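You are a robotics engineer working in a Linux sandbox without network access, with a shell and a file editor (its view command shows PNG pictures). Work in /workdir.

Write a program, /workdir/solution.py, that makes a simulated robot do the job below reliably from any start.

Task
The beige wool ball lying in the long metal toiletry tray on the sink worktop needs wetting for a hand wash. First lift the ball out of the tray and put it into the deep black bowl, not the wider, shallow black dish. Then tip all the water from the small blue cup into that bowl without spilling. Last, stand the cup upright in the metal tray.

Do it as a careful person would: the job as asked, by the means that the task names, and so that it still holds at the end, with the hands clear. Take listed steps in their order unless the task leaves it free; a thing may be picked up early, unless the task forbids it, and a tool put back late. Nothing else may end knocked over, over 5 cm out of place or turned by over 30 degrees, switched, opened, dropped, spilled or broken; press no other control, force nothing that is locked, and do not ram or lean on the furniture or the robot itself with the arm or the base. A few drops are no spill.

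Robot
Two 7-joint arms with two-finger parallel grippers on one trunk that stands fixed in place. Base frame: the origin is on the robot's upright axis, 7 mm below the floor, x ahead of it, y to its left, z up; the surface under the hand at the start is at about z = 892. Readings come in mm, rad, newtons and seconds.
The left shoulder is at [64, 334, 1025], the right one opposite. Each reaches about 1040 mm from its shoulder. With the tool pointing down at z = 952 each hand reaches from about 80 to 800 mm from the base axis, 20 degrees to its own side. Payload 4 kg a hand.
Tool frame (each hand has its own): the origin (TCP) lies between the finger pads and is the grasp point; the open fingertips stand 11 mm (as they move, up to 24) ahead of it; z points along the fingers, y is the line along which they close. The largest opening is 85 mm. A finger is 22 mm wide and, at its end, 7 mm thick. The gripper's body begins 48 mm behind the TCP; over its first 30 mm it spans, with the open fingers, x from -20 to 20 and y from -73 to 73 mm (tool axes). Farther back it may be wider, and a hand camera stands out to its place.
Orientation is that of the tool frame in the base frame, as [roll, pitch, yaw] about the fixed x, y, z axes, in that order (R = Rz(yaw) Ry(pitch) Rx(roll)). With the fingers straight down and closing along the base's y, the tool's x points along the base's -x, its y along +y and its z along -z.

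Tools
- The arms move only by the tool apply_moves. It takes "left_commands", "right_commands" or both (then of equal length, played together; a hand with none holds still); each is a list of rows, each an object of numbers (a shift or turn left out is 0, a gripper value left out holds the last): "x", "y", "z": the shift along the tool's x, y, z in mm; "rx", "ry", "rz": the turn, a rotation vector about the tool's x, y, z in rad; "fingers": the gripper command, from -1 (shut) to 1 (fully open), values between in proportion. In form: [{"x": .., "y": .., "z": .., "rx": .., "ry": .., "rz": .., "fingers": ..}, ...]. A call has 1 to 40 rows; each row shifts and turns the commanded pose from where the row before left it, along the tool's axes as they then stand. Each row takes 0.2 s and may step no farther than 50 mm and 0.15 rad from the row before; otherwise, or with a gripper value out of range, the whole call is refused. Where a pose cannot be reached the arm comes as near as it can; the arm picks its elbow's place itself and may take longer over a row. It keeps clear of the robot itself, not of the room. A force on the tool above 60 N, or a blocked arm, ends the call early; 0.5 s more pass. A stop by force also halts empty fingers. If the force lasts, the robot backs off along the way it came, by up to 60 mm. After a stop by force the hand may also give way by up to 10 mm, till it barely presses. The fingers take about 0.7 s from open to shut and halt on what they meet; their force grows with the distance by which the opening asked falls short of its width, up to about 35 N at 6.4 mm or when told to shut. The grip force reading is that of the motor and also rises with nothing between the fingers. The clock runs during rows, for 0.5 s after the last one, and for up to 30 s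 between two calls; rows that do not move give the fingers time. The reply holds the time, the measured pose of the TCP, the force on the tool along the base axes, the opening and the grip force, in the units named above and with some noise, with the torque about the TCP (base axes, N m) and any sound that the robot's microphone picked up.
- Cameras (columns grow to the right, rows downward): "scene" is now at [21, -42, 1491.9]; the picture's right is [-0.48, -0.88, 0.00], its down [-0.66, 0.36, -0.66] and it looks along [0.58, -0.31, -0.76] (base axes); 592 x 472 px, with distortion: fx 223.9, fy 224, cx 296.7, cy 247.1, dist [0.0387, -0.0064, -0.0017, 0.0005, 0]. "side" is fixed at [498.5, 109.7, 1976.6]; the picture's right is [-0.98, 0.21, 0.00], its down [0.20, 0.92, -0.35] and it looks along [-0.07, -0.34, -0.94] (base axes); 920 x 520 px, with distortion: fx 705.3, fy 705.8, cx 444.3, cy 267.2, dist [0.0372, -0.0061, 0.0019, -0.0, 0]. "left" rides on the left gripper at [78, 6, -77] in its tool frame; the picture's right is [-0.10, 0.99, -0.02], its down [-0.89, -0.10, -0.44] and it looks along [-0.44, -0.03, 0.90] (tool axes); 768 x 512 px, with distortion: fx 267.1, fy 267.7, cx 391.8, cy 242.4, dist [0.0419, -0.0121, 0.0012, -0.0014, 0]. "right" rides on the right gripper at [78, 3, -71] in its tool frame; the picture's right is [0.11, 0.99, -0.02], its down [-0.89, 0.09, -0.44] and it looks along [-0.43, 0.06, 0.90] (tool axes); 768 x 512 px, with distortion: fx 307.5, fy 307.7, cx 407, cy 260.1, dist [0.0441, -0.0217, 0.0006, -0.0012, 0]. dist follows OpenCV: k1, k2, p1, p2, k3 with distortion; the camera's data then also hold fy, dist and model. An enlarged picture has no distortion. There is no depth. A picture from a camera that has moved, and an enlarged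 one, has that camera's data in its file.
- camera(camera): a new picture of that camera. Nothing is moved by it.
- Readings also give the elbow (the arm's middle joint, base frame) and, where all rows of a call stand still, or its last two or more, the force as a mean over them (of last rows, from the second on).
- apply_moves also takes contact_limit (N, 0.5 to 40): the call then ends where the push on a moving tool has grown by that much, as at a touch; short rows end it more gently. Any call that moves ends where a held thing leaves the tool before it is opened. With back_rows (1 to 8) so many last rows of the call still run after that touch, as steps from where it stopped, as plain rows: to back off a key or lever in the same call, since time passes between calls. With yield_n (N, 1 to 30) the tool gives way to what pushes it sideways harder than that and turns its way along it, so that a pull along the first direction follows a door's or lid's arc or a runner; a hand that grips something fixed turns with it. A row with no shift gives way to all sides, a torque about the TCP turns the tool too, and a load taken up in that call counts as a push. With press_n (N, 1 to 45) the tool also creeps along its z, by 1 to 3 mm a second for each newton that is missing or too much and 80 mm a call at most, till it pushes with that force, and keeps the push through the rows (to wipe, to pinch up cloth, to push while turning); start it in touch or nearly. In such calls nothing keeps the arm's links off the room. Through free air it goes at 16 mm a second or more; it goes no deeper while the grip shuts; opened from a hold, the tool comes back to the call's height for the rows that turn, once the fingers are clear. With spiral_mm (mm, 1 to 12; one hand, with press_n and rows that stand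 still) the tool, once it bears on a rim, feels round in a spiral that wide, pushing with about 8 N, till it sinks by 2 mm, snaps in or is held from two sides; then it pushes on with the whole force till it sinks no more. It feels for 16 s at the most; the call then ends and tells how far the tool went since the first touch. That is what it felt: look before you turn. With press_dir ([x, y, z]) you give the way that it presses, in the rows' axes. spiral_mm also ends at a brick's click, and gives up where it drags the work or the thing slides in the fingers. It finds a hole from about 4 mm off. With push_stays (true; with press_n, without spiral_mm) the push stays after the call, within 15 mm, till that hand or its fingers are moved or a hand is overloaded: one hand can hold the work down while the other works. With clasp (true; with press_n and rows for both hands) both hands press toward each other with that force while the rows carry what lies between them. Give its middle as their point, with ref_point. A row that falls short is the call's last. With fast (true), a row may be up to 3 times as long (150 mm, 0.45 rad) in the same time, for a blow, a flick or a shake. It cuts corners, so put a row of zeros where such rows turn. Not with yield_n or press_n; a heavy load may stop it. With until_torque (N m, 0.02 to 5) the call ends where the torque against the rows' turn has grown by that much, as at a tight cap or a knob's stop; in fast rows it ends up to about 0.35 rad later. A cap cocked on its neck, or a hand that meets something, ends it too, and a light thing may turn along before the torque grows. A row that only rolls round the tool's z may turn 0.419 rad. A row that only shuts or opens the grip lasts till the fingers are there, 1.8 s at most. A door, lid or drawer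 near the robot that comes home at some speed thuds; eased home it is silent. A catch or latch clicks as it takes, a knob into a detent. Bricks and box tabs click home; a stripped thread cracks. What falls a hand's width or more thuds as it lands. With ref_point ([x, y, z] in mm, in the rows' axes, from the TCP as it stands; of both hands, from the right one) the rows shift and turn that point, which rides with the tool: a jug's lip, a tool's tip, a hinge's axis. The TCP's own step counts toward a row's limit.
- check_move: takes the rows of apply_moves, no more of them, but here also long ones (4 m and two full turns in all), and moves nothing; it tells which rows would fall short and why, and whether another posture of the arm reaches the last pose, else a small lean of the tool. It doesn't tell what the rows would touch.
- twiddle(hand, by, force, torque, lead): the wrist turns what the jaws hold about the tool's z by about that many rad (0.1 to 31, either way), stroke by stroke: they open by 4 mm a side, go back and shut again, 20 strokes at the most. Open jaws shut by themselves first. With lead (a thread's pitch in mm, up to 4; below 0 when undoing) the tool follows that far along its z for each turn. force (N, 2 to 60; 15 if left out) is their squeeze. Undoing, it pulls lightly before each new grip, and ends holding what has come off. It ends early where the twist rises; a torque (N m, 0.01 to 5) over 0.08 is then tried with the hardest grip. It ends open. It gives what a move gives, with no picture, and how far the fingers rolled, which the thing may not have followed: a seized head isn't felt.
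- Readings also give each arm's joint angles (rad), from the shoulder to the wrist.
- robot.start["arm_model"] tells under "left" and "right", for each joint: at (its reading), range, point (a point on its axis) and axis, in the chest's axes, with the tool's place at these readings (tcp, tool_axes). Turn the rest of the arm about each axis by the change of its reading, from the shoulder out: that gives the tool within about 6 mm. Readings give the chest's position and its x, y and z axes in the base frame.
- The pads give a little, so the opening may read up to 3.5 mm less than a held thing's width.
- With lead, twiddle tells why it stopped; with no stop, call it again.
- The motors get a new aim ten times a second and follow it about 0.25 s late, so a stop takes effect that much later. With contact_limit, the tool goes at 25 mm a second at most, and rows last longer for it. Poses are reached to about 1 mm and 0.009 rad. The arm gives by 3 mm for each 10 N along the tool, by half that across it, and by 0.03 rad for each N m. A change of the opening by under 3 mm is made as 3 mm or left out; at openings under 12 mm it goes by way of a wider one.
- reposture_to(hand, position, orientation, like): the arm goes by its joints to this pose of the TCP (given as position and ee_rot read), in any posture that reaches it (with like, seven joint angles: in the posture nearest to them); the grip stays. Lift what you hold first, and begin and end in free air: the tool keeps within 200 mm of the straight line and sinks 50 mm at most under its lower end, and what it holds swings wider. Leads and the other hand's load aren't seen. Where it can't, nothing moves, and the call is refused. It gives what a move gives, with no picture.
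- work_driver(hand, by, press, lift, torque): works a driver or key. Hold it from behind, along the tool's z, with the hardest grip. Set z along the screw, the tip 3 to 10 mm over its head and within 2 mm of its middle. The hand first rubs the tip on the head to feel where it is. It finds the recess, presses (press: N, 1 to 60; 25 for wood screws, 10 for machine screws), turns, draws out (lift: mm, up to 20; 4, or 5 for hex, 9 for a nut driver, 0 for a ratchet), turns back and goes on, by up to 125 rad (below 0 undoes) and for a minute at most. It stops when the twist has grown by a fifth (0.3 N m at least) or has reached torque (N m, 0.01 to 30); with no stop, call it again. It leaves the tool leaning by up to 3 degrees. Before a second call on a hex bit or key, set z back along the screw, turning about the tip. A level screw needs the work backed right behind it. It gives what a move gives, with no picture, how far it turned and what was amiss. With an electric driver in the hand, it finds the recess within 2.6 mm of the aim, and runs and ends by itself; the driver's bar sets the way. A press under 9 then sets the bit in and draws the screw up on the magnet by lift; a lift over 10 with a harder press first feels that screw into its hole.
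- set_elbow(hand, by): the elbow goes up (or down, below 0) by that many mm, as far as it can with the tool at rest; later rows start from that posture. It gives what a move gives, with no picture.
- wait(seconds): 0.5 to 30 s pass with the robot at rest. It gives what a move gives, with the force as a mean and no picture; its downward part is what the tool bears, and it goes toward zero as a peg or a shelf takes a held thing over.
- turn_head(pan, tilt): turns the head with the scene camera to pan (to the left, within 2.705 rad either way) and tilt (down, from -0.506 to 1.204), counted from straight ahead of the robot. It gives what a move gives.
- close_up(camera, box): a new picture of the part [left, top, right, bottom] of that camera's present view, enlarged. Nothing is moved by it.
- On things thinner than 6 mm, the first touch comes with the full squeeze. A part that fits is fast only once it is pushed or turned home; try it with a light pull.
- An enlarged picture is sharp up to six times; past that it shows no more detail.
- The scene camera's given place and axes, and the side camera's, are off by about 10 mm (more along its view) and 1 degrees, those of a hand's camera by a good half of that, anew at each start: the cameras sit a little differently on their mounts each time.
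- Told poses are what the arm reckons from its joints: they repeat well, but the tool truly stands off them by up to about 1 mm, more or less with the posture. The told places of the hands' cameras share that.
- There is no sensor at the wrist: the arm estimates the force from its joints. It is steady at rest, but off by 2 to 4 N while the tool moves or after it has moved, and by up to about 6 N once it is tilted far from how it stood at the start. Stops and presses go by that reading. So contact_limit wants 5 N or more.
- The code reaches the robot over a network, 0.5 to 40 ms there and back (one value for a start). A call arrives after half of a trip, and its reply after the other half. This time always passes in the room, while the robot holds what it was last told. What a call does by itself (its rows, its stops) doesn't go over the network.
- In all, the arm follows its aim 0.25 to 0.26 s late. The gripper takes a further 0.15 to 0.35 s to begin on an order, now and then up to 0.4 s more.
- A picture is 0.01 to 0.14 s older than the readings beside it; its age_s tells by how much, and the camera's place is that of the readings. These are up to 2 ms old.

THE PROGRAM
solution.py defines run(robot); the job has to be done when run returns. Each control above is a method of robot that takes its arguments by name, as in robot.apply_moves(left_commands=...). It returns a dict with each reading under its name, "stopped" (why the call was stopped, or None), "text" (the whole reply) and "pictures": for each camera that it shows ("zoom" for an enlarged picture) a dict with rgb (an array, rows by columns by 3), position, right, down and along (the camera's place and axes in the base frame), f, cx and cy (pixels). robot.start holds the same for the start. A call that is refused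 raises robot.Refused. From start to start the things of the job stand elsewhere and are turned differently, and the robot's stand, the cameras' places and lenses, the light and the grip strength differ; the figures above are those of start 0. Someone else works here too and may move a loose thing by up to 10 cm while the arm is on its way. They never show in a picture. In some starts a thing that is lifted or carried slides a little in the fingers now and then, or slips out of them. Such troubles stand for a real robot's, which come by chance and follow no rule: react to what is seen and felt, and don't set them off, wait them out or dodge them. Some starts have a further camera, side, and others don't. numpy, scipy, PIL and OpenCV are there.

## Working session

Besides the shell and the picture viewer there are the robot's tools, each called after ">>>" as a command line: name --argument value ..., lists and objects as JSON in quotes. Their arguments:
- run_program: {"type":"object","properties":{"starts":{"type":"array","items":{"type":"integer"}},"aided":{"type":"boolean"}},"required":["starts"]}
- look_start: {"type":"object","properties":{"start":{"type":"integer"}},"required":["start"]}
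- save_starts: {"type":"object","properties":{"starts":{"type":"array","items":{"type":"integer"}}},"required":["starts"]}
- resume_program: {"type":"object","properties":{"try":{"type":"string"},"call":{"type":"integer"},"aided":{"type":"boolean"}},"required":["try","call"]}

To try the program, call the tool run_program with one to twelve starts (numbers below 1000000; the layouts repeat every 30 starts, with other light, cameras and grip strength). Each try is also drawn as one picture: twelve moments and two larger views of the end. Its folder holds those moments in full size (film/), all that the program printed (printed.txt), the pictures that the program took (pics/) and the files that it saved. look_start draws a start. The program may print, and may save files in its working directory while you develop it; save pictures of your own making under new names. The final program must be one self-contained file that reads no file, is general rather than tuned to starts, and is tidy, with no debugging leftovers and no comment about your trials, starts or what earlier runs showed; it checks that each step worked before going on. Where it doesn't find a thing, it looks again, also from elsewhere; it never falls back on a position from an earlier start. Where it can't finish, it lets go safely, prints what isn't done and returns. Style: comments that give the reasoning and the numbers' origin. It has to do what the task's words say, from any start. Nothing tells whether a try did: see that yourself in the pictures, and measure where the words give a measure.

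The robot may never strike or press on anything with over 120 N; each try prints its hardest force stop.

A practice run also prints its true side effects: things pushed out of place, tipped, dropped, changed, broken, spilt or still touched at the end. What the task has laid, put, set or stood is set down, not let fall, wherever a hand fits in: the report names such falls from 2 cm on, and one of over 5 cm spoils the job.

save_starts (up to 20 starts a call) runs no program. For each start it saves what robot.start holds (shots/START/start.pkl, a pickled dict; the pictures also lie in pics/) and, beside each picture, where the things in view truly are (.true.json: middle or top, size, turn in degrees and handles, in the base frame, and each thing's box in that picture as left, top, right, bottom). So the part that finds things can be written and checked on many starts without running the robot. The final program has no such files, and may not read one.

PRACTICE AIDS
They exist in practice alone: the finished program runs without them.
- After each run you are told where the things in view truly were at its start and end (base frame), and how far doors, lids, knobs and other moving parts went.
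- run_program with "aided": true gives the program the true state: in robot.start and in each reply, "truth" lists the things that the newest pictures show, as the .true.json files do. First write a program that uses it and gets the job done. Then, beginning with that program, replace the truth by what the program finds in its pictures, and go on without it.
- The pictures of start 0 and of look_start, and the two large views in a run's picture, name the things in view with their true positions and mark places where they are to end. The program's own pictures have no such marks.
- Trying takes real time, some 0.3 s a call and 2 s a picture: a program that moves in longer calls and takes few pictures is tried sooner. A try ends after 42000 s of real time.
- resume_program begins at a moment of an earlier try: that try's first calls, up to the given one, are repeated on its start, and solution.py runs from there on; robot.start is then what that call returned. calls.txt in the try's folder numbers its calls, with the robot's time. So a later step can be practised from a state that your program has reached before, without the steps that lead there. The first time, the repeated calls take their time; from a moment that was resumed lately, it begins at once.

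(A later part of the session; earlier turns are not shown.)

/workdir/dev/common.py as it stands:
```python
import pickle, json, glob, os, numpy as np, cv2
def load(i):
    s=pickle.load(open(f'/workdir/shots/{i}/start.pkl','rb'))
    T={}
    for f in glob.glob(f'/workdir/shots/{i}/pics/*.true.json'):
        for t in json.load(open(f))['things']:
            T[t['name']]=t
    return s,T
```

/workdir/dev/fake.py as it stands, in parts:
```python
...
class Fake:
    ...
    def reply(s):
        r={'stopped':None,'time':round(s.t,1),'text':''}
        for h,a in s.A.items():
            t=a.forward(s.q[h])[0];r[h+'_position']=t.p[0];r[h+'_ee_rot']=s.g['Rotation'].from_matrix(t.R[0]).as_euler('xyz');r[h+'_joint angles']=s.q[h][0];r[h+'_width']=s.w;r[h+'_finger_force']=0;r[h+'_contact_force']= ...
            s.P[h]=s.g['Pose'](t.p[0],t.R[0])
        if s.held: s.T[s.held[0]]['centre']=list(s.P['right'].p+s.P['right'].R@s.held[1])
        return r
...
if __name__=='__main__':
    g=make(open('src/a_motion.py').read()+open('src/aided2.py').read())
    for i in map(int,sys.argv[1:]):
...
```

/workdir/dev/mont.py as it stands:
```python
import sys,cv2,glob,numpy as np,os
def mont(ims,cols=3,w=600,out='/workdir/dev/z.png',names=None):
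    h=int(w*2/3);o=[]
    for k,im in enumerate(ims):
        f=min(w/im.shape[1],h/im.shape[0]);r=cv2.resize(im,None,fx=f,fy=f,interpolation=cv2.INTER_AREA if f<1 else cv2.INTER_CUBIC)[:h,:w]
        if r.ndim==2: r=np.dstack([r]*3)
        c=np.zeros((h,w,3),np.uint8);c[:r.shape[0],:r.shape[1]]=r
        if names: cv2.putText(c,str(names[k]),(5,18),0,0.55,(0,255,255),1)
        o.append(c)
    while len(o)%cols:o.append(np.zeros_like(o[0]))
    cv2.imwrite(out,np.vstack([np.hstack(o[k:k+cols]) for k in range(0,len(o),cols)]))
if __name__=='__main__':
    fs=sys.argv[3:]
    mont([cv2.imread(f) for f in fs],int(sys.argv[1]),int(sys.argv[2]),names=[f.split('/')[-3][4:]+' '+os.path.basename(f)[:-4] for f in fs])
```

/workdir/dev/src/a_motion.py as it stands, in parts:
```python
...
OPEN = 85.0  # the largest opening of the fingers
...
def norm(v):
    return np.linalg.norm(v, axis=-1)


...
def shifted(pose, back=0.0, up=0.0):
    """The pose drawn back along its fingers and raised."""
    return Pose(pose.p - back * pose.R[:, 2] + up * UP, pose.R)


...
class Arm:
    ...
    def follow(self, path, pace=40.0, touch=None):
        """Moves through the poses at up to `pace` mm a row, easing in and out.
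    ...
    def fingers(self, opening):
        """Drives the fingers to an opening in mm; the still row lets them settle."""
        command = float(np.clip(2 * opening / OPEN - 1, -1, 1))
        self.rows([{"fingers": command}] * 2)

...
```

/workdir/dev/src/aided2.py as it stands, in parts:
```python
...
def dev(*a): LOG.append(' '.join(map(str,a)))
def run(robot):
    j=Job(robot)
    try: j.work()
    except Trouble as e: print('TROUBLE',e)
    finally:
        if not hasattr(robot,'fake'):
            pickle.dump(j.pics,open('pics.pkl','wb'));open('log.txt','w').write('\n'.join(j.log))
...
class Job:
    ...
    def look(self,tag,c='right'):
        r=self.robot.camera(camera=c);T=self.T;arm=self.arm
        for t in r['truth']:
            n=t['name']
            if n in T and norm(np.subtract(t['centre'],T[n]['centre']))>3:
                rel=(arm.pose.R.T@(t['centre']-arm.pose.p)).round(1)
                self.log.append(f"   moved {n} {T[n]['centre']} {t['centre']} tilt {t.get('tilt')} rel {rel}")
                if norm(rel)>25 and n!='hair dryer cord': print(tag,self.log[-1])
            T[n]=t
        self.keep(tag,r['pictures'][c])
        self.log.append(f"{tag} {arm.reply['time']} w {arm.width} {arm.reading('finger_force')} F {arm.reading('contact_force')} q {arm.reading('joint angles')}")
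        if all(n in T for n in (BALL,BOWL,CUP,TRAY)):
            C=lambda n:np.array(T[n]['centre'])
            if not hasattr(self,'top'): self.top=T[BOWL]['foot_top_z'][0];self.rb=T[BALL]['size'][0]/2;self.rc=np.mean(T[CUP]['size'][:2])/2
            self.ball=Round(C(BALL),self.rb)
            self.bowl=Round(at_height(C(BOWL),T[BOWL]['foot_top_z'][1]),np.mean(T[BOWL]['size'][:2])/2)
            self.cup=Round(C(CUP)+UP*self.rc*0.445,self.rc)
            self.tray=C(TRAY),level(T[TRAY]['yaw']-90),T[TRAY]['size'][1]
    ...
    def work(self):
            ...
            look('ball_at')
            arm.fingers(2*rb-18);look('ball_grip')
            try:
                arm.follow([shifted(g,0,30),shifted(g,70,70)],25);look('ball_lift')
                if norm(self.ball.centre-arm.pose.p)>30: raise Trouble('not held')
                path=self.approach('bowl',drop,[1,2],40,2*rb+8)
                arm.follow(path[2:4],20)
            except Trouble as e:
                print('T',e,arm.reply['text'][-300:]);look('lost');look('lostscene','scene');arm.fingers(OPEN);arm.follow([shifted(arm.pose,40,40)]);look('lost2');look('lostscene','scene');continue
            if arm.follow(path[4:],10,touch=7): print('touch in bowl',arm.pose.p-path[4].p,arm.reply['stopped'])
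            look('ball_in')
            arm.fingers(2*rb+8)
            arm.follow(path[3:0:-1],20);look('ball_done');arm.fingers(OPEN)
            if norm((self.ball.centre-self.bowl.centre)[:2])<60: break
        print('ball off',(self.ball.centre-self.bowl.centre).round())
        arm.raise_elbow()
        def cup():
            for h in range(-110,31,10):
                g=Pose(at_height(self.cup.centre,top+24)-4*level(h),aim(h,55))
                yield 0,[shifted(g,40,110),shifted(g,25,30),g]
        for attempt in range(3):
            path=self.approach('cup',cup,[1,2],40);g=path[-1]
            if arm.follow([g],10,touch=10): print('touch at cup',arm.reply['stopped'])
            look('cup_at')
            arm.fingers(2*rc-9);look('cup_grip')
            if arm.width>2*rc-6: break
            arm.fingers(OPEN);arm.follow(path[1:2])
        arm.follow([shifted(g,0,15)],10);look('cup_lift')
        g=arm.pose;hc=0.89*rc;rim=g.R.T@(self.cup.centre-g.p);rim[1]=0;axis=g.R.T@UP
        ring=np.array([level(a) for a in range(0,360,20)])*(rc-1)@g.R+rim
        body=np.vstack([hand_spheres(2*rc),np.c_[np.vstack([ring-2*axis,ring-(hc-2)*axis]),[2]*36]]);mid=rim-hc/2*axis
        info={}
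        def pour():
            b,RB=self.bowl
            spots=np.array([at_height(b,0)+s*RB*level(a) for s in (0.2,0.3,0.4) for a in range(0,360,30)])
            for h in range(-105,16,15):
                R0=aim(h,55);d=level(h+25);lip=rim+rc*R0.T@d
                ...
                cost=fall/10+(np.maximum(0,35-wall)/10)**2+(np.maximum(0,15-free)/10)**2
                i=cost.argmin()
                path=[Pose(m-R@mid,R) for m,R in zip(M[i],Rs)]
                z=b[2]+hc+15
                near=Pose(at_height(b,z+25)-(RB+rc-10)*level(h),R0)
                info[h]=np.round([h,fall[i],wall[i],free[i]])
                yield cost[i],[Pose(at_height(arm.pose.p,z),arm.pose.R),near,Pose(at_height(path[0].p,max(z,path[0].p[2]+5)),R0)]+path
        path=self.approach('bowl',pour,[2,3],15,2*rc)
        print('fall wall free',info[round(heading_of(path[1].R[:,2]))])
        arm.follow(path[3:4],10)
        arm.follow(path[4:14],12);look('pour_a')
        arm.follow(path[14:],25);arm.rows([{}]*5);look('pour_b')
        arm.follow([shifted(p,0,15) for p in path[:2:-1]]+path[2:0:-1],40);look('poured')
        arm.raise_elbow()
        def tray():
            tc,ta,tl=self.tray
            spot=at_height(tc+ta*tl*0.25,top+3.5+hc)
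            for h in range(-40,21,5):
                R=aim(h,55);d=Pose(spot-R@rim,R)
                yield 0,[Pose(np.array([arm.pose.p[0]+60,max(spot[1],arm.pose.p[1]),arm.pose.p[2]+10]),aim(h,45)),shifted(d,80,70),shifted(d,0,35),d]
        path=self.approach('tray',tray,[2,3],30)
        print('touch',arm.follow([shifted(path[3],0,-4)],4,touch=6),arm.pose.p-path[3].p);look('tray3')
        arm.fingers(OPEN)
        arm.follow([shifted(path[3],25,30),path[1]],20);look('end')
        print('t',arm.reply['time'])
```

View /workdir/dev/z.png

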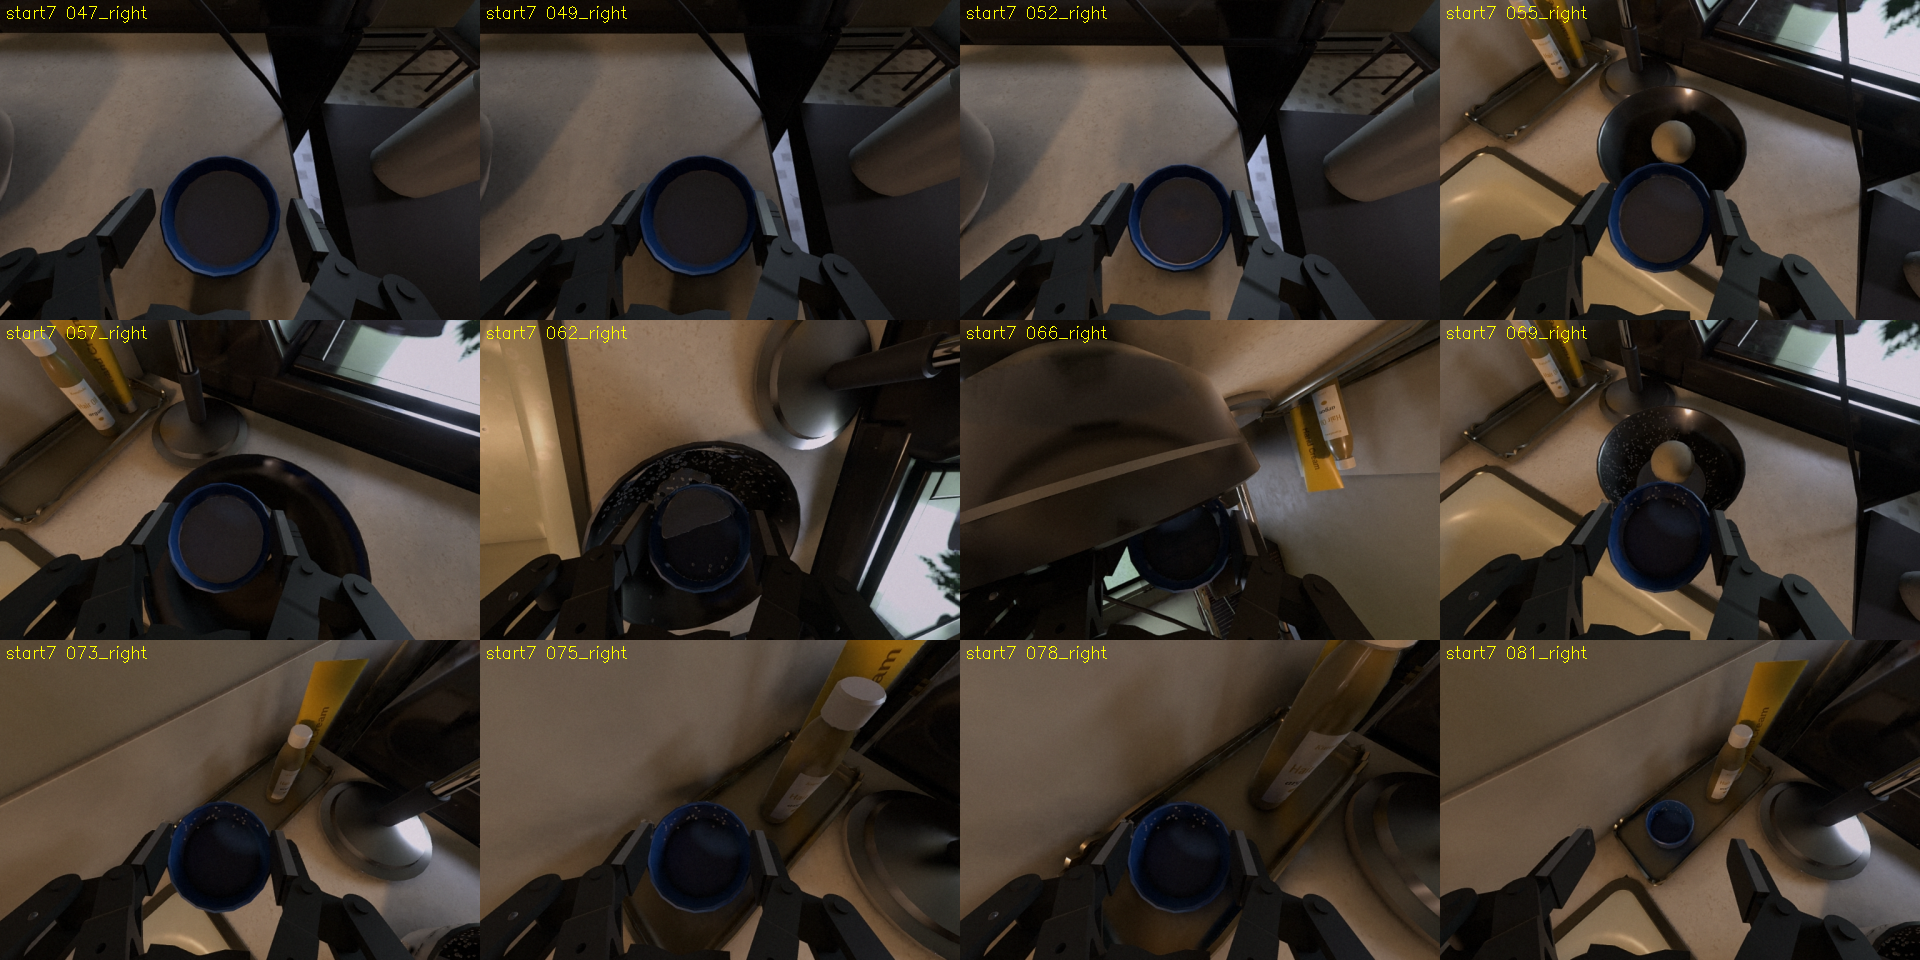

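```bash
cd /workdir/dev; python3 - <<'E'
s=open('src/aided2.py').read()
s=s.replace("if not hasattr(robot,'fake'):","if type(robot).__name__!='Fake':")
s=s.replace("    except Trouble as e: print('TROUBLE',e)","    except Trouble as e: print('TROUBLE',e);j.look('trouble');j.arm.fingers(OPEN);j.arm.follow([shifted(j.arm.pose,40,60)]);j.look('trouble2')")
s=s.replace("print('T',e,arm.reply['text'][-300:])","print('T',e)")
a=s.index("            if arm.width>2*rc-6: break");b=s.index("        g=arm.pose;hc=")
s=s[:a]+'''            try:
                arm.follow([shifted(g,0,25)],10);look('cup_lift')
                if arm.width>2*rc-6 and self.cup.centre[2]>top+0.89*rc+18: break
                print('cup slid');arm.follow([g],4,touch=6);look('cup_back')
            except Trouble as e: print('T',e);look('cup_lost')
            arm.fingers(OPEN);arm.follow(path[1:2]);look('cup_again')
'''+s[b:]
s=s.replace("shifted(path[3],0,-4)],4,touch=6)","shifted(path[3],0,-12)],4,touch=6)")
s=s.replace("print('ball off'","dev('ball off'").replace("print('fall wall","dev('fall wall").replace("print('t',","dev('t',").replace("if norm(rel)>25 and n","if norm(rel)>30 and tag!='ball_done' and n")
open('src/aided2.py','w').write(s)
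E
cat src/a_motion.py src/aided2.py > ../solution.py; python3 fake.py 2
```

```text
== start 2
touch False [ -0.   0. -12.]
cpu 0.9
```

>>> run_program --starts '[5,6,8,9,10,11,12,13,15,16,18,19]' --aided true

```text
start 5: the program ran to its end; ended at 111 s after 66 calls; force stops 0; side effects: none; picture: runs/014_start5/film.png
truly, at the start (base frame, mm): wool dryer ball middle [804.0, -212.0, 940.0], turned 136.0 degrees; black bowl middle [509.0, -253.0, 945.0], turned 180.0 degrees; detergent cup middle [343.0, -229.0, 918.0], turned 140.0 degrees; silver tray middle [815.0, -288.0, 911.0], turned 180.0 degrees; hair dryer cord middle [341.0, -370.0, 927.0]; hair dryer switch middle [644.0, -367.0, 1483.0], slid to 0.0 (shut 0.0, open 23.0); hair dryer stand middle [670.0, -367.0, 1181.0], turned 180.0 degrees
truly, at the end (base frame, mm): wool dryer ball middle [520.0, -273.0, 941.0], turned 97.0 degrees; black bowl middle [509.0, -253.0, 945.0], turned 180.0 degrees; detergent cup middle [815.0, -217.0, 922.0], turned -170.0 degrees; silver tray middle [815.0, -288.0, 911.0], turned 180.0 degrees; hair oil bottle middle [807.0, -317.0, 983.0], turned -110.0 degrees; hand cream tube middle [821.0, -375.0, 991.0], turned -125.0 degrees; hair dryer stand middle [670.0, -367.0, 1181.0], turned 180.0 degrees; cold tap middle [841.0, 97.0, 944.0], turned to 0.0 degrees (shut 0.0, open 120.0); faucet spout middle [782.0, 152.0, 1003.0], turned to 0.0 degrees (shut -40.0, open 40.0); hot tap middle [841.0, 218.0, 944.0], turned to 0.0 degrees (shut 0.0, open 120.0); hair drawer middle [436.0, -304.0, 775.0], slid to 0.0 (shut 0.0, open 365.0)
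truly, parts that move: hair dryer switch slides from 0 (shut) to 23 (open) mm: 0 at the start, 0 to 0 on the way, 0 at the end; faucet spout turns from -40 (shut) to 40 (open) degrees: 0 at the start, 0 to 0 on the way, 0 at the end; cold tap turns from 0 (shut) to 120 (open) degrees: 0 at the start, 0 to 0 on the way, 0 at the end; hot tap turns from 0 (shut) to 120 (open) degrees: 0 at the start, 0 to 0 on the way, 0 at the end; hair drawer slides from 0 (shut) to 365 (open) mm: 0 at the start, 0 to 0 on the way, 0 at the end
touch True [-0.72  0.31 -0.63]

start 6: the program ran to its end; ended at 113 s after 66 calls; force stops 0; side effects: something was spilt; picture: runs/014_start6/film.png
truly, at the start (base frame, mm): wool dryer ball middle [937.0, -70.0, 1014.0], turned 0.0 degrees; black bowl middle [575.0, -333.0, 1019.0], turned 15.0 degrees; detergent cup middle [398.0, -146.0, 990.0], turned -118.0 degrees; silver tray middle [946.0, -166.0, 984.0], turned -171.0 degrees; hair dryer cord middle [452.0, -302.0, 1000.0]; hair drawer middle [546.0, -220.0, 836.0], slid to 0.0 (shut 0.0, open 393.0); hair dryer stand middle [804.0, -262.0, 1274.0], turned -174.0 degrees
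truly, at the end (base frame, mm): wool dryer ball middle [588.0, -364.0, 1016.0], turned -72.0 degrees; black bowl middle [575.0, -333.0, 1019.0], turned 15.0 degrees; detergent cup middle [933.0, -89.0, 995.0], turned -87.0 degrees; silver tray middle [946.0, -166.0, 984.0], turned -171.0 degrees; hair oil bottle middle [943.0, -199.0, 1051.0], turned -101.0 degrees; hair dryer stand middle [804.0, -262.0, 1274.0], turned -174.0 degrees; hand cream tube middle [967.0, -259.0, 1073.0], turned -116.0 degrees; cold tap middle [933.0, 255.0, 1018.0], turned to 0.0 degrees (shut 0.0, open 120.0); faucet spout middle [865.0, 307.0, 1082.0], turned to 0.0 degrees (shut -40.0, open 40.0)
truly, parts that move: hair drawer slides from 0 (shut) to 393 (open) mm: 0 at the start, 0 to 0 on the way, 0 at the end; cold tap turns from 0 (shut) to 120 (open) degrees: 0 at the start, 0 to 0 on the way, 0 at the end; faucet spout turns from -40 (shut) to 40 (open) degrees: 0 at the start, 0 to 0 on the way, 0 at the end; washing machine power button slides from 0 (shut) to 4 (open) mm: -0 at the start, -0 to -0 on the way, -0 at the end
touch True [-0.2   1.1  -1.06]

start 8: the program ran to its end; ended at 107 s after 66 calls; force stops 0; side effects: something was spilt; picture: runs/014_start8/film.png
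truly, at the start (base frame, mm): wool dryer ball middle [873.0, -67.0, 1013.0], turned 66.0 degrees; black bowl middle [563.0, -138.0, 1018.0], turned -174.0 degrees; detergent cup middle [347.0, -124.0, 989.0], turned 165.0 degrees; silver tray middle [896.0, -143.0, 982.0], turned -173.0 degrees; hair dryer cord middle [397.0, -284.0, 999.0]; hair drawer middle [491.0, -201.0, 835.0], slid to 0.0 (shut 0.0, open 393.0); hair dryer stand middle [749.0, -241.0, 1273.0], turned -174.0 degrees; faucet spout middle [806.0, 329.0, 1080.0], turned to 0.0 degrees (shut -40.0, open 40.0)
truly, at the end (base frame, mm): wool dryer ball middle [556.0, -156.0, 1014.0], turned 40.0 degrees; black bowl middle [563.0, -138.0, 1018.0], turned -174.0 degrees; detergent cup middle [885.0, -65.0, 993.0], turned -169.0 degrees; silver tray middle [896.0, -143.0, 982.0], turned -173.0 degrees; hair oil bottle middle [891.0, -175.0, 1054.0], turned -103.0 degrees; hand cream tube middle [914.0, -236.0, 1079.0], turned -118.0 degrees; hair dryer stand middle [749.0, -241.0, 1273.0], turned -174.0 degrees; cold tap middle [875.0, 277.0, 1017.0], turned to 0.0 degrees (shut 0.0, open 120.0); faucet spout middle [806.0, 329.0, 1080.0], turned to 0.0 degrees (shut -40.0, open 40.0)
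truly, parts that move: hair drawer slides from 0 (shut) to 393 (open) mm: 0 at the start, 0 to 0 on the way, 0 at the end; faucet spout turns from -40 (shut) to 40 (open) degrees: 0 at the start, 0 to 0 on the way, 0 at the end; cold tap turns from 0 (shut) to 120 (open) degrees: 0 at the start, 0 to 0 on the way, 0 at the end
touch True [0.02 1.34 2.44]

start 9: the program ran to its end; ended at 102 s after 66 calls; force stops 0; side effects: none; picture: runs/014_start9/film.png
truly, at the start (base frame, mm): wool dryer ball middle [885.0, -240.0, 1033.0], turned -24.0 degrees; black bowl middle [555.0, -244.0, 1038.0], turned 173.0 degrees; detergent cup middle [378.0, -170.0, 1009.0], turned 104.0 degrees; silver tray middle [887.0, -321.0, 1002.0], turned 173.0 degrees; hair dryer cord middle [356.0, -352.0, 1019.0]; hair dryer stand middle [717.0, -390.0, 1300.0], turned 173.0 degrees; hair drawer middle [469.0, -290.0, 850.0], slid to 0.0 (shut 0.0, open 404.0); hair oil bottle middle [875.0, -352.0, 1074.0], turned -117.0 degrees; hand cream tube middle [882.0, -418.0, 1096.0], turned -132.0 degrees
truly, at the end (base frame, mm): wool dryer ball middle [564.0, -267.0, 1034.0], turned -67.0 degrees; black bowl middle [555.0, -244.0, 1038.0], turned 173.0 degrees; detergent cup middle [899.0, -243.0, 1013.0], turned 116.0 degrees; silver tray middle [887.0, -321.0, 1002.0], turned 173.0 degrees; hair oil bottle middle [875.0, -352.0, 1074.0], turned -117.0 degrees; hand cream tube middle [882.0, -418.0, 1096.0], turned -132.0 degrees; hair dryer stand middle [717.0, -390.0, 1300.0], turned 173.0 degrees; cold tap middle [965.0, 99.0, 1037.0], turned to 0.0 degrees (shut 0.0, open 120.0); faucet spout middle [908.0, 167.0, 1103.0], turned to 0.0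 degrees (shut -40.0, open 40.0)
truly, parts that move: hair drawer slides from 0 (shut) to 404 (open) mm: 0 at the start, 0 to 0 on the way, 0 at the end; cold tap turns from 0 (shut) to 120 (open) degrees: 0 at the start, 0 to 0 on the way, 0 at the end; faucet spout turns from -40 (shut) to 40 (open) degrees: 0 at the start, 0 to 0 on the way, 0 at the end
pour_a    moved wool dryer ball [565.0, -265.0, 1034.0] [562.0, -269.0, 1035.0] tilt 4 rel [-48.    9.9  38.7]
pour_b    moved wool dryer ball [562.0, -269.0, 1035.0] [564.0, -267.0, 1037.0] tilt 0 rel [ 78.7 -79.3  55. ]
touch True [1.06 0.59 0.68]

start 10: the program ran to its end; ended at 106 s after 66 calls; force stops 0; side effects: none; picture: runs/014_start10/film.png
truly, at the start (base frame, mm): wool dryer ball middle [750.0, -256.0, 888.0], turned -63.0 degrees; black bowl middle [403.0, -346.0, 892.0], turned 69.0 degrees; detergent cup middle [236.0, -272.0, 867.0], turned 35.0 degrees; silver tray middle [749.0, -323.0, 861.0], turned 178.0 degrees; hair dryer switch middle [587.0, -383.0, 1401.0], slid to 0.0 (shut 0.0, open 22.0); hair dryer cord middle [300.0, -369.0, 876.0]; hair dryer middle [623.0, -376.0, 1397.0], turned 159.0 degrees; hair dryer stand middle [611.0, -384.0, 1116.0], turned 177.0 degrees; curling iron middle [501.0, -766.0, 1381.0], turned 177.0 degrees; washing machine power button middle [551.0, -711.0, 987.0], slid to -0.0 (shut 0.0, open 4.0); face cloth middle [784.0, 394.0, 1003.0], its own corners [[803.0, 451.0, 942.0], [742.0, 402.0, 938.0], [765.0, 334.0, 954.0], [820.0, 392.0, 938.0]], 29% lying open; black dish middle [669.0, 591.0, 892.0], turned 177.0 degrees
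truly, at the end (base frame, mm): wool dryer ball middle [414.0, -364.0, 889.0], turned -84.0 degrees; black bowl middle [403.0, -346.0, 892.0], turned 69.0 degrees; detergent cup middle [752.0, -256.0, 871.0], turned 104.0 degrees; silver tray middle [749.0, -323.0, 861.0], turned 178.0 degrees; hair oil bottle middle [741.0, -350.0, 928.0], turned -112.0 degrees; hair dryer stand middle [611.0, -384.0, 1116.0], turned 177.0 degrees; hand cream tube middle [752.0, -406.0, 938.0], turned -127.0 degrees; cold tap middle [798.0, 45.0, 892.0], turned to 0.0 degrees (shut 0.0, open 120.0); faucet spout middle [746.0, 100.0, 947.0], turned to 0.0 degrees (shut -40.0, open 40.0); hot tap middle [805.0, 159.0, 892.0], turned to 0.0 degrees (shut 0.0, open 120.0); hair drawer middle [394.0, -311.0, 732.0], slid to 0.0 (shut 0.0, open 345.0); hair dryer middle [623.0, -376.0, 1397.0], turned 159.0 degrees; hair dryer cord middle [300.0, -369.0, 876.0]
truly, parts that move: hair dryer switch slides from 0 (shut) to 22 (open) mm: 0 at the start, 0 to 0 on the way, 0 at the end; washing machine power button slides from 0 (shut) to 4 (open) mm: -0 at the start, -0 to -0 on the way, -0 at the end; faucet spout turns from -40 (shut) to 40 (open) degrees: 0 at the start, 0 to 0 on the way, 0 at the end; cold tap turns from 0 (shut) to 120 (open) degrees: 0 at the start, 0 to 0 on the way, 0 at the end; hot tap turns from 0 (shut) to 120 (open) degrees: 0 at the start, 0 to 0 on the way, 0 at the end; hair drawer slides from 0 (shut) to 345 (open) mm: 0 at the start, 0 to 0 on the way, 0 at the end
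touch True [-0.1   0.03 -0.06]

start 11: the program ran to its end; ended at 112 s after 66 calls; force stops 0; side effects: none; picture: runs/014_start11/film.png
truly, at the start (base frame, mm): wool dryer ball middle [805.0, -277.0, 915.0], turned 109.0 degrees; black bowl middle [512.0, -293.0, 919.0], turned 176.0 degrees; detergent cup middle [282.0, -190.0, 894.0], turned 150.0 degrees; silver tray middle [806.0, -348.0, 887.0], turned 176.0 degrees; hair dryer cord middle [341.0, -394.0, 903.0]; hair dryer switch middle [635.0, -413.0, 1442.0], slid to 0.0 (shut 0.0, open 23.0); hair dryer stand middle [660.0, -415.0, 1149.0], turned 176.0 degrees; hair dryer middle [672.0, -406.0, 1438.0], turned 158.0 degrees
truly, at the end (base frame, mm): wool dryer ball middle [498.0, -316.0, 916.0], turned 81.0 degrees; black bowl middle [512.0, -293.0, 919.0], turned 176.0 degrees; detergent cup middle [811.0, -278.0, 897.0], turned -170.0 degrees; silver tray middle [806.0, -348.0, 887.0], turned 176.0 degrees; hair oil bottle middle [796.0, -375.0, 955.0], turned -114.0 degrees; hand cream tube middle [806.0, -433.0, 969.0], turned -129.0 degrees; hair dryer stand middle [660.0, -415.0, 1149.0], turned 176.0 degrees; cold tap middle [858.0, 24.0, 919.0], turned to 0.0 degrees (shut 0.0, open 120.0); faucet spout middle [805.0, 81.0, 976.0], turned to 0.0 degrees (shut -40.0, open 40.0); hot tap middle [866.0, 141.0, 919.0], turned to 0.0 degrees (shut 0.0, open 120.0); hair drawer middle [438.0, -337.0, 754.0], slid to 0.0 (shut 0.0, open 354.0)
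truly, parts that move: hair dryer switch slides from 0 (shut) to 23 (open) mm: 0 at the start, 0 to 0 on the way, 0 at the end; faucet spout turns from -40 (shut) to 40 (open) degrees: 0 at the start, 0 to 0 on the way, 0 at the end; cold tap turns from 0 (shut) to 120 (open) degrees: 0 at the start, 0 to 0 on the way, 0 at the end; hot tap turns from 0 (shut) to 120 (open) degrees: 0 at the start, 0 to 0 on the way, 0 at the end; hair drawer slides from 0 (shut) to 354 (open) mm: 0 at the start, 0 to 0 on the way, 0 at the end; washing machine power button slides from 0 (shut) to 4 (open) mm: -0 at the start, -0 to -0 on the way, -0 at the end
pour_b    moved wool dryer ball [516.0, -312.0, 918.0] [498.0, -316.0, 916.0] tilt 30 rel [ 73.1 -87.3  36.4]
touch True [0.29 0.36 1.4 ]

start 12: the program ran to its end; ended at 106 s after 66 calls; force stops 0; side effects: none; picture: runs/014_start12/film.png
truly, at the start (base frame, mm): wool dryer ball middle [840.0, -195.0, 985.0], turned 103.0 degrees; black bowl middle [452.0, -407.0, 990.0], turned -64.0 degrees; detergent cup middle [281.0, -203.0, 961.0], turned -50.0 degrees; silver tray middle [850.0, -292.0, 955.0], turned -179.0 degrees; hair dryer stand middle [693.0, -380.0, 1241.0], turned -179.0 degrees; hair dryer cord middle [344.0, -388.0, 971.0]; hair drawer middle [445.0, -316.0, 809.0], slid to 0.0 (shut 0.0, open 388.0); hair oil bottle middle [842.0, -323.0, 1023.0], turned -109.0 degrees; hand cream tube middle [858.0, -385.0, 1051.0], turned -124.0 degrees; washing machine power button middle [653.0, -751.0, 1095.0], slid to -0.0 (shut 0.0, open 4.0)
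truly, at the end (base frame, mm): wool dryer ball middle [472.0, -381.0, 986.0], turned 9.0 degrees; black bowl middle [452.0, -407.0, 990.0], turned -64.0 degrees; detergent cup middle [848.0, -216.0, 965.0], turned -40.0 degrees; silver tray middle [850.0, -292.0, 955.0], turned -179.0 degrees; hair oil bottle middle [842.0, -323.0, 1023.0], turned -109.0 degrees; hand cream tube middle [858.0, -385.0, 1051.0], turned -124.0 degrees; hair dryer stand middle [693.0, -380.0, 1241.0], turned -179.0 degrees; cold tap middle [868.0, 116.0, 989.0], turned to 0.0 degrees (shut 0.0, open 120.0); faucet spout middle [805.0, 174.0, 1051.0], turned to 0.0 degrees (shut -40.0, open 40.0); hot tap middle [866.0, 245.0, 989.0], turned to 0.0 degrees (shut 0.0, open 120.0)
truly, parts that move: hair drawer slides from 0 (shut) to 388 (open) mm: 0 at the start, 0 to 0 on the way, 0 at the end; washing machine power button slides from 0 (shut) to 4 (open) mm: -0 at the start, -0 to -0 on the way, -0 at the end; faucet spout turns from -40 (shut) to 40 (open) degrees: 0 at the start, 0 to 0 on the way, 0 at the end; cold tap turns from 0 (shut) to 120 (open) degrees: 0 at the start, 0 to 0 on the way, 0 at the end; hot tap turns from 0 (shut) to 120 (open) degrees: 0 at the start, 0 to 0 on the way, 0 at the end
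touch in bowl [-0.   -0.79  2.3 ] stopped in row 5 (right hand): the force on the tool changed by as much as was asked; the commanded pose now lies on the row's line, as far along as the tool got
pour_a    moved wool dryer ball [461.0, -439.0, 986.0] [463.0, -442.0, 988.0] tilt 30 rel [ 5.9 49.3 89.1]
pour_b    moved wool dryer ball [463.0, -442.0, 988.0] [475.0, -402.0, 988.0] tilt 25 rel [50.3 -8.9 70. ]
poured    moved wool dryer ball [475.0, -402.0, 988.0] [472.0, -381.0, 986.0] tilt 30 rel [-39.8 -25.8 153.6]
touch True [ 0.06  0.12 -2.04]

start 13: the program ran to its end; ended at 108 s after 64 calls; force stops 0; side effects: none; picture: runs/014_start13/film.png
truly, at the start (base frame, mm): wool dryer ball middle [780.0, -111.0, 924.0], turned -11.0 degrees; black bowl middle [457.0, -203.0, 928.0], turned -90.0 degrees; detergent cup middle [272.0, -229.0, 902.0], turned 30.0 degrees; silver tray middle [801.0, -182.0, 895.0], turned -175.0 degrees; hair dryer cord middle [338.0, -308.0, 911.0]; hair dryer switch middle [638.0, -281.0, 1462.0], slid to 0.0 (shut 0.0, open 23.0); hair dryer stand middle [663.0, -280.0, 1163.0], turned -176.0 degrees; hair dryer middle [674.0, -269.0, 1457.0], turned 167.0 degrees
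truly, at the end (base frame, mm): wool dryer ball middle [455.0, -204.0, 925.0], turned -46.0 degrees; black bowl middle [457.0, -203.0, 928.0], turned -90.0 degrees; detergent cup middle [794.0, -111.0, 906.0], turned 73.0 degrees; silver tray middle [801.0, -182.0, 895.0], turned -175.0 degrees; hair oil bottle middle [796.0, -212.0, 961.0], turned -105.0 degrees; hand cream tube middle [814.0, -268.0, 975.0], turned -120.0 degrees; hair dryer stand middle [663.0, -280.0, 1163.0], turned -176.0 degrees; cold tap middle [795.0, 193.0, 927.0], turned to 0.0 degrees (shut 0.0, open 120.0); faucet spout middle [734.0, 242.0, 986.0], turned to 0.0 degrees (shut -40.0, open 40.0); hot tap middle [786.0, 312.0, 927.0], turned to 0.0 degrees (shut 0.0, open 120.0)
truly, parts that move: hair dryer switch slides from 0 (shut) to 23 (open) mm: 0 at the start, 0 to 0 on the way, 0 at the end; cold tap turns from 0 (shut) to 120 (open) degrees: 0 at the start, 0 to 0 on the way, 0 at the end; faucet spout turns from -40 (shut) to 40 (open) degrees: 0 at the start, 0 to 0 on the way, 0 at the end; hot tap turns from 0 (shut) to 120 (open) degrees: 0 at the start, 0 to 0 on the way, 0 at the end; hair drawer slides from 0 (shut) to 361 (open) mm: 0 at the start, 0 to 0 on the way, 0 at the end; washing machine power button slides from 0 (shut) to 4 (open) mm: -0 at the start, -0 to -0 on the way, -0 at the end
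TROUBLE a move was stopped: stopped in row 7 (right hand): the held thing left the tool; the commanded pose is now the measured one
trouble    moved detergent cup [740.0, -74.0, 1022.0] [794.0, -111.0, 906.0] tilt 0 rel [-33.3  -1.   27.6]

start 15: the program ran to its end; ended at 103 s after 66 calls; force stops 0; side effects: none; picture: runs/014_start15/film.png
truly, at the start (base frame, mm): wool dryer ball middle [788.0, -222.0, 894.0], turned -164.0 degrees; black bowl middle [434.0, -328.0, 898.0], turned -23.0 degrees; detergent cup middle [364.0, -160.0, 873.0], turned -98.0 degrees; silver tray middle [801.0, -300.0, 866.0], turned 178.0 degrees; hair dryer cord middle [342.0, -359.0, 881.0]; hair dryer switch middle [634.0, -369.0, 1415.0], slid to 0.0 (shut 0.0, open 22.0); hair dryer stand middle [659.0, -370.0, 1126.0], turned 177.0 degrees; hair dryer middle [671.0, -361.0, 1411.0], turned 160.0 degrees; washing machine power button middle [603.0, -703.0, 994.0], slid to -0.0 (shut 0.0, open 4.0); faucet spout middle [788.0, 124.0, 954.0], turned to 0.0 degrees (shut -40.0, open 40.0); curling iron middle [553.0, -760.0, 1394.0], turned 178.0 degrees
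truly, at the end (base frame, mm): wool dryer ball middle [445.0, -347.0, 894.0], turned 156.0 degrees; black bowl middle [434.0, -328.0, 898.0], turned -23.0 degrees; detergent cup middle [806.0, -234.0, 876.0], turned -83.0 degrees; silver tray middle [801.0, -300.0, 866.0], turned 177.0 degrees; hair oil bottle middle [793.0, -327.0, 930.0], turned -113.0 degrees; hand cream tube middle [803.0, -384.0, 942.0], turned -128.0 degrees; hair dryer stand middle [659.0, -370.0, 1126.0], turned 177.0 degrees; cold tap middle [842.0, 69.0, 897.0], turned to 0.0 degrees (shut 0.0, open 120.0); faucet spout middle [788.0, 124.0, 954.0], turned to 0.0 degrees (shut -40.0, open 40.0); hot tap middle [847.0, 185.0, 897.0], turned to 0.0 degrees (shut 0.0, open 120.0); hair drawer middle [437.0, -300.0, 735.0], slid to 0.0 (shut 0.0, open 351.0); hair dryer middle [671.0, -361.0, 1411.0], turned 160.0 degrees
truly, parts that move: hair dryer switch slides from 0 (shut) to 22 (open) mm: 0 at the start, 0 to 0 on the way, 0 at the end; washing machine power button slides from 0 (shut) to 4 (open) mm: -0 at the start, -0 to -0 on the way, -0 at the end; faucet spout turns from -40 (shut) to 40 (open) degrees: 0 at the start, 0 to 0 on the way, 0 at the end; cold tap turns from 0 (shut) to 120 (open) degrees: 0 at the start, 0 to 0 on the way, 0 at the end; hot tap turns from 0 (shut) to 120 (open) degrees: 0 at the start, 0 to 0 on the way, 0 at the end; hair drawer slides from 0 (shut) to 351 (open) mm: 0 at the start, 0 to 0 on the way, 0 at the end
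touch True [-0.53  0.45  0.61]

start 16: the program ran to its end; ended at 110 s after 66 calls; force stops 0; side effects: none; picture: runs/014_start16/film.png
truly, at the start (base frame, mm): wool dryer ball middle [917.0, -265.0, 1002.0], turned -175.0 degrees; black bowl middle [510.0, -279.0, 1007.0], turned 87.0 degrees; detergent cup middle [328.0, -271.0, 979.0], turned 170.0 degrees; silver tray middle [908.0, -365.0, 972.0], turned 177.0 degrees; hair dryer cord middle [395.0, -420.0, 989.0]; hair drawer middle [503.0, -356.0, 825.0], slid to 0.0 (shut 0.0, open 392.0); hair dryer stand middle [748.0, -442.0, 1262.0], turned 176.0 degrees
truly, at the end (base frame, mm): wool dryer ball middle [535.0, -281.0, 1003.0], turned 175.0 degrees; black bowl middle [510.0, -279.0, 1007.0], turned 87.0 degrees; detergent cup middle [911.0, -287.0, 983.0], turned -174.0 degrees; silver tray middle [908.0, -365.0, 972.0], turned 177.0 degrees; hair oil bottle middle [898.0, -395.0, 1038.0], turned -113.0 degrees; hand cream tube middle [909.0, -459.0, 1058.0], turned -128.0 degrees; hair dryer stand middle [748.0, -442.0, 1262.0], turned 176.0 degrees; cold tap middle [967.0, 42.0, 1006.0], turned to 0.0 degrees (shut 0.0, open 120.0); faucet spout middle [909.0, 106.0, 1070.0], turned to 0.0 degrees (shut -40.0, open 40.0)
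truly, parts that move: hair drawer slides from 0 (shut) to 392 (open) mm: 0 at the start, 0 to 0 on the way, 0 at the end; cold tap turns from 0 (shut) to 120 (open) degrees: 0 at the start, 0 to 0 on the way, 0 at the end; faucet spout turns from -40 (shut) to 40 (open) degrees: 0 at the start, 0 to 0 on the way, 0 at the end; hot tap turns from 0 (shut) to 120 (open) degrees: 0 at the start, 0 to 0 on the way, 0 at the end
touch in bowl [0.58 0.12 4.4 ] stopped in row 5 (right hand): the force on the tool changed by as much as was asked; the commanded pose now lies on the row's line, as far along as the tool got
touch True [-0.07  0.97 -0.55]

start 18: the program ran to its end; ended at 113 s after 66 calls; force stops 0; side effects: none; picture: runs/014_start18/film.png
truly, at the start (base frame, mm): wool dryer ball middle [917.0, -224.0, 1023.0], turned 146.0 degrees; black bowl middle [504.0, -391.0, 1028.0], turned -117.0 degrees; detergent cup middle [398.0, -176.0, 999.0], turned 152.0 degrees; silver tray middle [916.0, -324.0, 992.0], turned 179.0 degrees; hair dryer cord middle [391.0, -401.0, 1009.0]; hair drawer middle [499.0, -331.0, 841.0], slid to 0.0 (shut 0.0, open 402.0); hair dryer stand middle [754.0, -407.0, 1289.0], turned 178.0 degrees
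truly, at the end (base frame, mm): wool dryer ball middle [499.0, -357.0, 1025.0], turned 67.0 degrees; black bowl middle [504.0, -391.0, 1028.0], turned -117.0 degrees; detergent cup middle [913.0, -244.0, 1003.0], turned -170.0 degrees; silver tray middle [916.0, -324.0, 992.0], turned 179.0 degrees; hair oil bottle middle [907.0, -355.0, 1062.0], turned -111.0 degrees; hand cream tube middle [920.0, -420.0, 1085.0], turned -126.0 degrees; hair dryer stand middle [754.0, -407.0, 1289.0], turned 178.0 degrees; cold tap middle [955.0, 100.0, 1028.0], turned to 0.0 degrees (shut 0.0, open 120.0); faucet spout middle [892.0, 162.0, 1092.0], turned to 0.0 degrees (shut -40.0, open 40.0)
truly, parts that move: hair drawer slides from 0 (shut) to 402 (open) mm: 0 at the start, 0 to 0 on the way, 0 at the end; cold tap turns from 0 (shut) to 120 (open) degrees: 0 at the start, 0 to 0 on the way, 0 at the end; faucet spout turns from -40 (shut) to 40 (open) degrees: 0 at the start, 0 to 0 on the way, 0 at the end; washing machine power button slides from 0 (shut) to 4 (open) mm: -0 at the start, -0 to -0 on the way, -0 at the end
touch True [-0.5   0.39  2.59]

start 19: the program ran to its end; ended at 115 s after 81 calls; force stops 0; side effects: none; picture: runs/014_start19/film.png
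truly, at the start (base frame, mm): wool dryer ball middle [773.0, -155.0, 902.0], turned -18.0 degrees; black bowl middle [456.0, -240.0, 906.0], turned 9.0 degrees; detergent cup middle [292.0, -272.0, 880.0], turned -171.0 degrees; silver tray middle [792.0, -245.0, 874.0], turned -176.0 degrees; hair dryer cord middle [339.0, -350.0, 889.0]; hair dryer switch middle [631.0, -334.0, 1425.0], slid to 0.0 (shut 0.0, open 23.0); hair dryer stand middle [656.0, -333.0, 1134.0], turned -178.0 degrees; hair dryer middle [667.0, -323.0, 1421.0], turned 165.0 degrees; curling iron middle [585.0, -731.0, 1404.0], turned -177.0 degrees; washing machine power button middle [629.0, -671.0, 1002.0], slid to -0.0 (shut 0.0, open 4.0)
truly, at the end (base frame, mm): wool dryer ball middle [471.0, -272.0, 904.0], turned -66.0 degrees; black bowl middle [456.0, -240.0, 906.0], turned 9.0 degrees; detergent cup middle [785.0, -175.0, 884.0], turned -140.0 degrees; silver tray middle [792.0, -245.0, 874.0], turned -176.0 degrees; hair oil bottle middle [787.0, -274.0, 940.0], turned -106.0 degrees; hand cream tube middle [803.0, -329.0, 961.0], turned -121.0 degrees; hair dryer stand middle [656.0, -333.0, 1134.0], turned -178.0 degrees; cold tap middle [800.0, 122.0, 905.0], turned to 0.0 degrees (shut 0.0, open 120.0); faucet spout middle [742.0, 172.0, 962.0], turned to 0.0 degrees (shut -40.0, open 40.0); hot tap middle [795.0, 238.0, 905.0], turned to 0.0 degrees (shut 0.0, open 120.0); hair drawer middle [428.0, -282.0, 742.0], slid to 0.0 (shut 0.0, open 352.0)
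truly, parts that move: hair dryer switch slides from 0 (shut) to 23 (open) mm: 0 at the start, 0 to 0 on the way, 0 at the end; washing machine power button slides from 0 (shut) to 4 (open) mm: -0 at the start, -0 to -0 on the way, -0 at the end; faucet spout turns from -40 (shut) to 40 (open) degrees: 0 at the start, 0 to 0 on the way, 0 at the end; cold tap turns from 0 (shut) to 120 (open) degrees: 0 at the start, 0 to 0 on the way, 0 at the end; hot tap turns from 0 (shut) to 120 (open) degrees: 0 at the start, 0 to 0 on the way, 0 at the end; hair drawer slides from 0 (shut) to 352 (open) mm: 0 at the start, 0 to 0 on the way, 0 at the end
cup slid
touch True [0.11 0.39 0.02]
```

```bash
cd /workdir; for i in 5 6 8 9 10 11 12 13 15 16 18 19; do echo -n "$i: "; grep -h "fall wall\|ball off" runs/014_start$i/log.txt | tr '\n' ' '; grep -h "^ball_grip\|^cup_grip\|^poured" runs/014_start$i/log.txt | awk '{printf "%s %s %s  ",$1,$4,$5}'; echo; done; for i in 13 19; do grep -A200 "cup_grip" runs/014_start$i/log.txt | grep -v plan | sed 's/ q \[.*//; s/moved detergent cup \[[^]]*\]//' | cut -c1-140 | head -24; echo; done
```

```text
5: ball off [ 11. -19. -45.] fall wall free [-30.  -9.  27.  26.] ball_grip 52.8 5.2  cup_grip 67.6 23.1  poured 67.6 23.0  
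6: ball off [ 13. -31. -48.] fall wall free [-75.  -3.  33.   9.] ball_grip 57.7 5.4  cup_grip 72.8 24.3  poured 71.2 21.2  
8: ball off [ -4. -15. -49.] fall wall free [-30. -19.  29.  36.] ball_grip 57.3 4.6  cup_grip 74.4 41.9  poured 74.4 42.2  
9: ball off [ 10. -21. -51.] fall wall free [-30. -14.  30.  31.] ball_grip 59.5 3.7  cup_grip 76.3 17.4  poured 75.6 20.2  
10: ball off [ 11. -18. -43.] fall wall free [-60.   5.  28.  12.] ball_grip 48.0 5.4  cup_grip 62.8 40.7  poured 62.8 40.1  
11: ball off [  4. -19. -44.] fall wall free [-30. -13.  27.  31.] ball_grip 50.4 5.9  cup_grip 67.7 35.6  poured 67.7 35.4  
12: ball off [  9. -32. -48.] fall wall free [-75.  -2.  33.  12.] ball_grip 56.0 5.8  cup_grip 70.5 19.6  poured 70.5 19.9  
13: ball off [  0.  -1. -45.] fall wall free [-60. -10.  27.  19.] ball_grip 50.7 5.1  cup_grip 68.6 23.4  poured 67.1 24.2  
15: ball off [ 11. -19. -44.] fall wall free [-60.   4.  29.  13.] ball_grip 49.3 5.0  cup_grip 66.4 35.7  poured 65.9 32.7  
16: ball off [ 25.  -2. -49.] fall wall free [-30.   5.  26.   8.] ball_grip 58.7 5.8  cup_grip 72.4 22.4  poured 71.6 20.6  
18: ball off [ -5.  34. -50.] fall wall free [-90. -17.  33.  33.] ball_grip 59.8 5.1  cup_grip 76.3 25.8  poured 75.6 29.0  
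19: ball off [ 15. -32. -42.] fall wall free [-45. -12.  37.  10.] ball_grip 49.5 5.2  cup_grip 67.1 23.3  cup_grip 67.1 23.7  poured 66.7 21.8  
cup_grip 60.8 w 68.6 23.4 F [1.8 1.5 2.1]
    [272.0, -230.0, 927.0] tilt 0 rel [-4.7  0.4  9. ]
cup_lift 62.5 w 68.6 23.7 F [ 2.3  0.9 -1.7]
    [401.0, -108.0, 1032.0] tilt 0 rel [-4.5  0.6  8.8]
pour1 67.5 w 68.6 23.5 F [ 0.   0.9 -0.5]
    [484.0, -203.0, 1007.0] tilt 0 rel [-4.7 -0.2  8.5]
pour2 70.5 w 68.6 23.3 F [ 0.3  0.7 -1.2]
fall wall free [-60. -10.  27.  19.]
    [483.0, -202.0, 980.0] tilt 53 rel [-5.5 -0.4  7.8]
pour_a 81.8 w 68.6 22.8 F [ 1.   0.9 -1. ]
    [483.0, -202.0, 1039.0] tilt 120 rel [-6.2  0.2  6.6]
pour_b 89.6 w 67.1 24.6 F [-0.6  1.2 -0.8]
    [400.0, -105.0, 1030.0] tilt 0 rel [-6.6  0.1  6.5]
poured 97.2 w 67.1 24.2 F [ 1.3  1.6 -0.3]
    [740.0, -74.0, 1022.0] tilt 0 rel [-6.5 -0.5  6.4]
tray1 102.7 w 67.1 24.7 F [-0.5  1.3 -1.8]
    [794.0, -111.0, 906.0] tilt 0 rel [-33.3  -1.   27.6]
trouble 104.9 w 58.9 0.3 F [-0.6  1.1  0.8]
trouble2 107.8 w 85.0 0.2 F [ 0.   0.3 -0.7]

cup_grip 51.5 w 67.1 23.3 F [ 0.3 -1.6 -0.2]
    [293.0, -270.0, 887.0] tilt 1 rel [-21.2  -0.6  18.2]
cup_lift 53.2 w 67.1 24.8 F [ 0.9 -1.6 -1.7]
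    [292.0, -271.0, 881.0] tilt 1 rel [-21.   -0.1  18.2]
cup_back 54.8 w 67.1 23.9 F [ 0.1 -1.7  0.2]
cup_again 57.5 w 85.0 0.0 F [ 0.1 -2.  -0.6]
cup1 59.3 w 85.0 0.0 F [-0.6 -2.3 -1.5]
cup2 61.0 w 85.0 0.0 F [ 1.4 -1.1 -0.4]
cup_at 63.8 w 85.0 0.1 F [ 0.3 -1.3 -0.3]
cup_grip 65.4 w 67.1 23.7 F [ 0.4 -1.4  0.1]
    [293.0, -272.0, 906.0] tilt 1 rel [-5.2 -0.6  9.5]
cup_lift 67.1 w 67.1 23.4 F [-1.2 -0.5 -1.9]
    [380.0, -163.0, 1005.0] tilt 2 rel [-5.4  0.1  8.4]
pour1 72.4 w 66.7 21.9 F [ 1.  -2.2 -2.6]
    [425.0, -223.0, 981.0] tilt 2 rel [-6.3  0.1  8.6]
pour2 74.7 w 66.7 22.4 F [ 0.2 -2.7 -2.1]
fall wall free [-45. -12.  37.  10.]
    [425.0, -222.0, 957.0] tilt 48 rel [-5.8 -0.2  8.5]
pour_a 86.3 w 66.7 23.0 F [-0.8 -1.7 -1.7]
    [425.0, -223.0, 977.0] tilt 118 rel [-6.6  0.1  8.7]
pour_b 94.2 w 66.7 22.2 F [ 0.8 -2.1 -1.2]
    [380.0, -165.0, 1005.0] tilt 2 rel [-6.   0.3  8.7]
poured 101.6 w 66.7 21.8 F [ 1.6 -1.7 -2.7]
    [736.0, -133.0, 1000.0] tilt 4 rel [-6.1  0.   8. ]
```

```bash
cd /workdir/dev; cat >> common.py <<'E'
def pics(run):
    out=[]
    for tag,p,T,pose,w in pickle.load(open(f'/workdir/runs/{run}/pics.pkl','rb')):
        if p['rgb'].ndim<3: p['rgb']=cv2.imdecode(p['rgb'],1)
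        out.append((tag,p,T,pose,w))
    return out
RUNS=[f'014_start{i}' for i in (5,6,8,9,10,11,12,13,15,16,18,19)]
E
python3 - <<'E'
from common import *
from mont import mont
ims=[];n=[]
for r,tags in (('014_start6',('cup_lift','pour2','pour_a','poured')),('014_start8',('cup_lift','pour2','pour_a','poured')),('014_start9',('cup_lift','pour2','pour_a','poured')),('014_start13',('pour_a','tray2','trouble','trouble2'))):
    for tag,p,T,pose,w in pics(r):
        if tag in tags: ims.append(((p['rgb'][...,::-1]/255.)**0.7*255).astype(np.uint8));n.append(r[4:]+' '+tag)
mont(ims,4,480,names=n)
E
```

```text
(no output)
```

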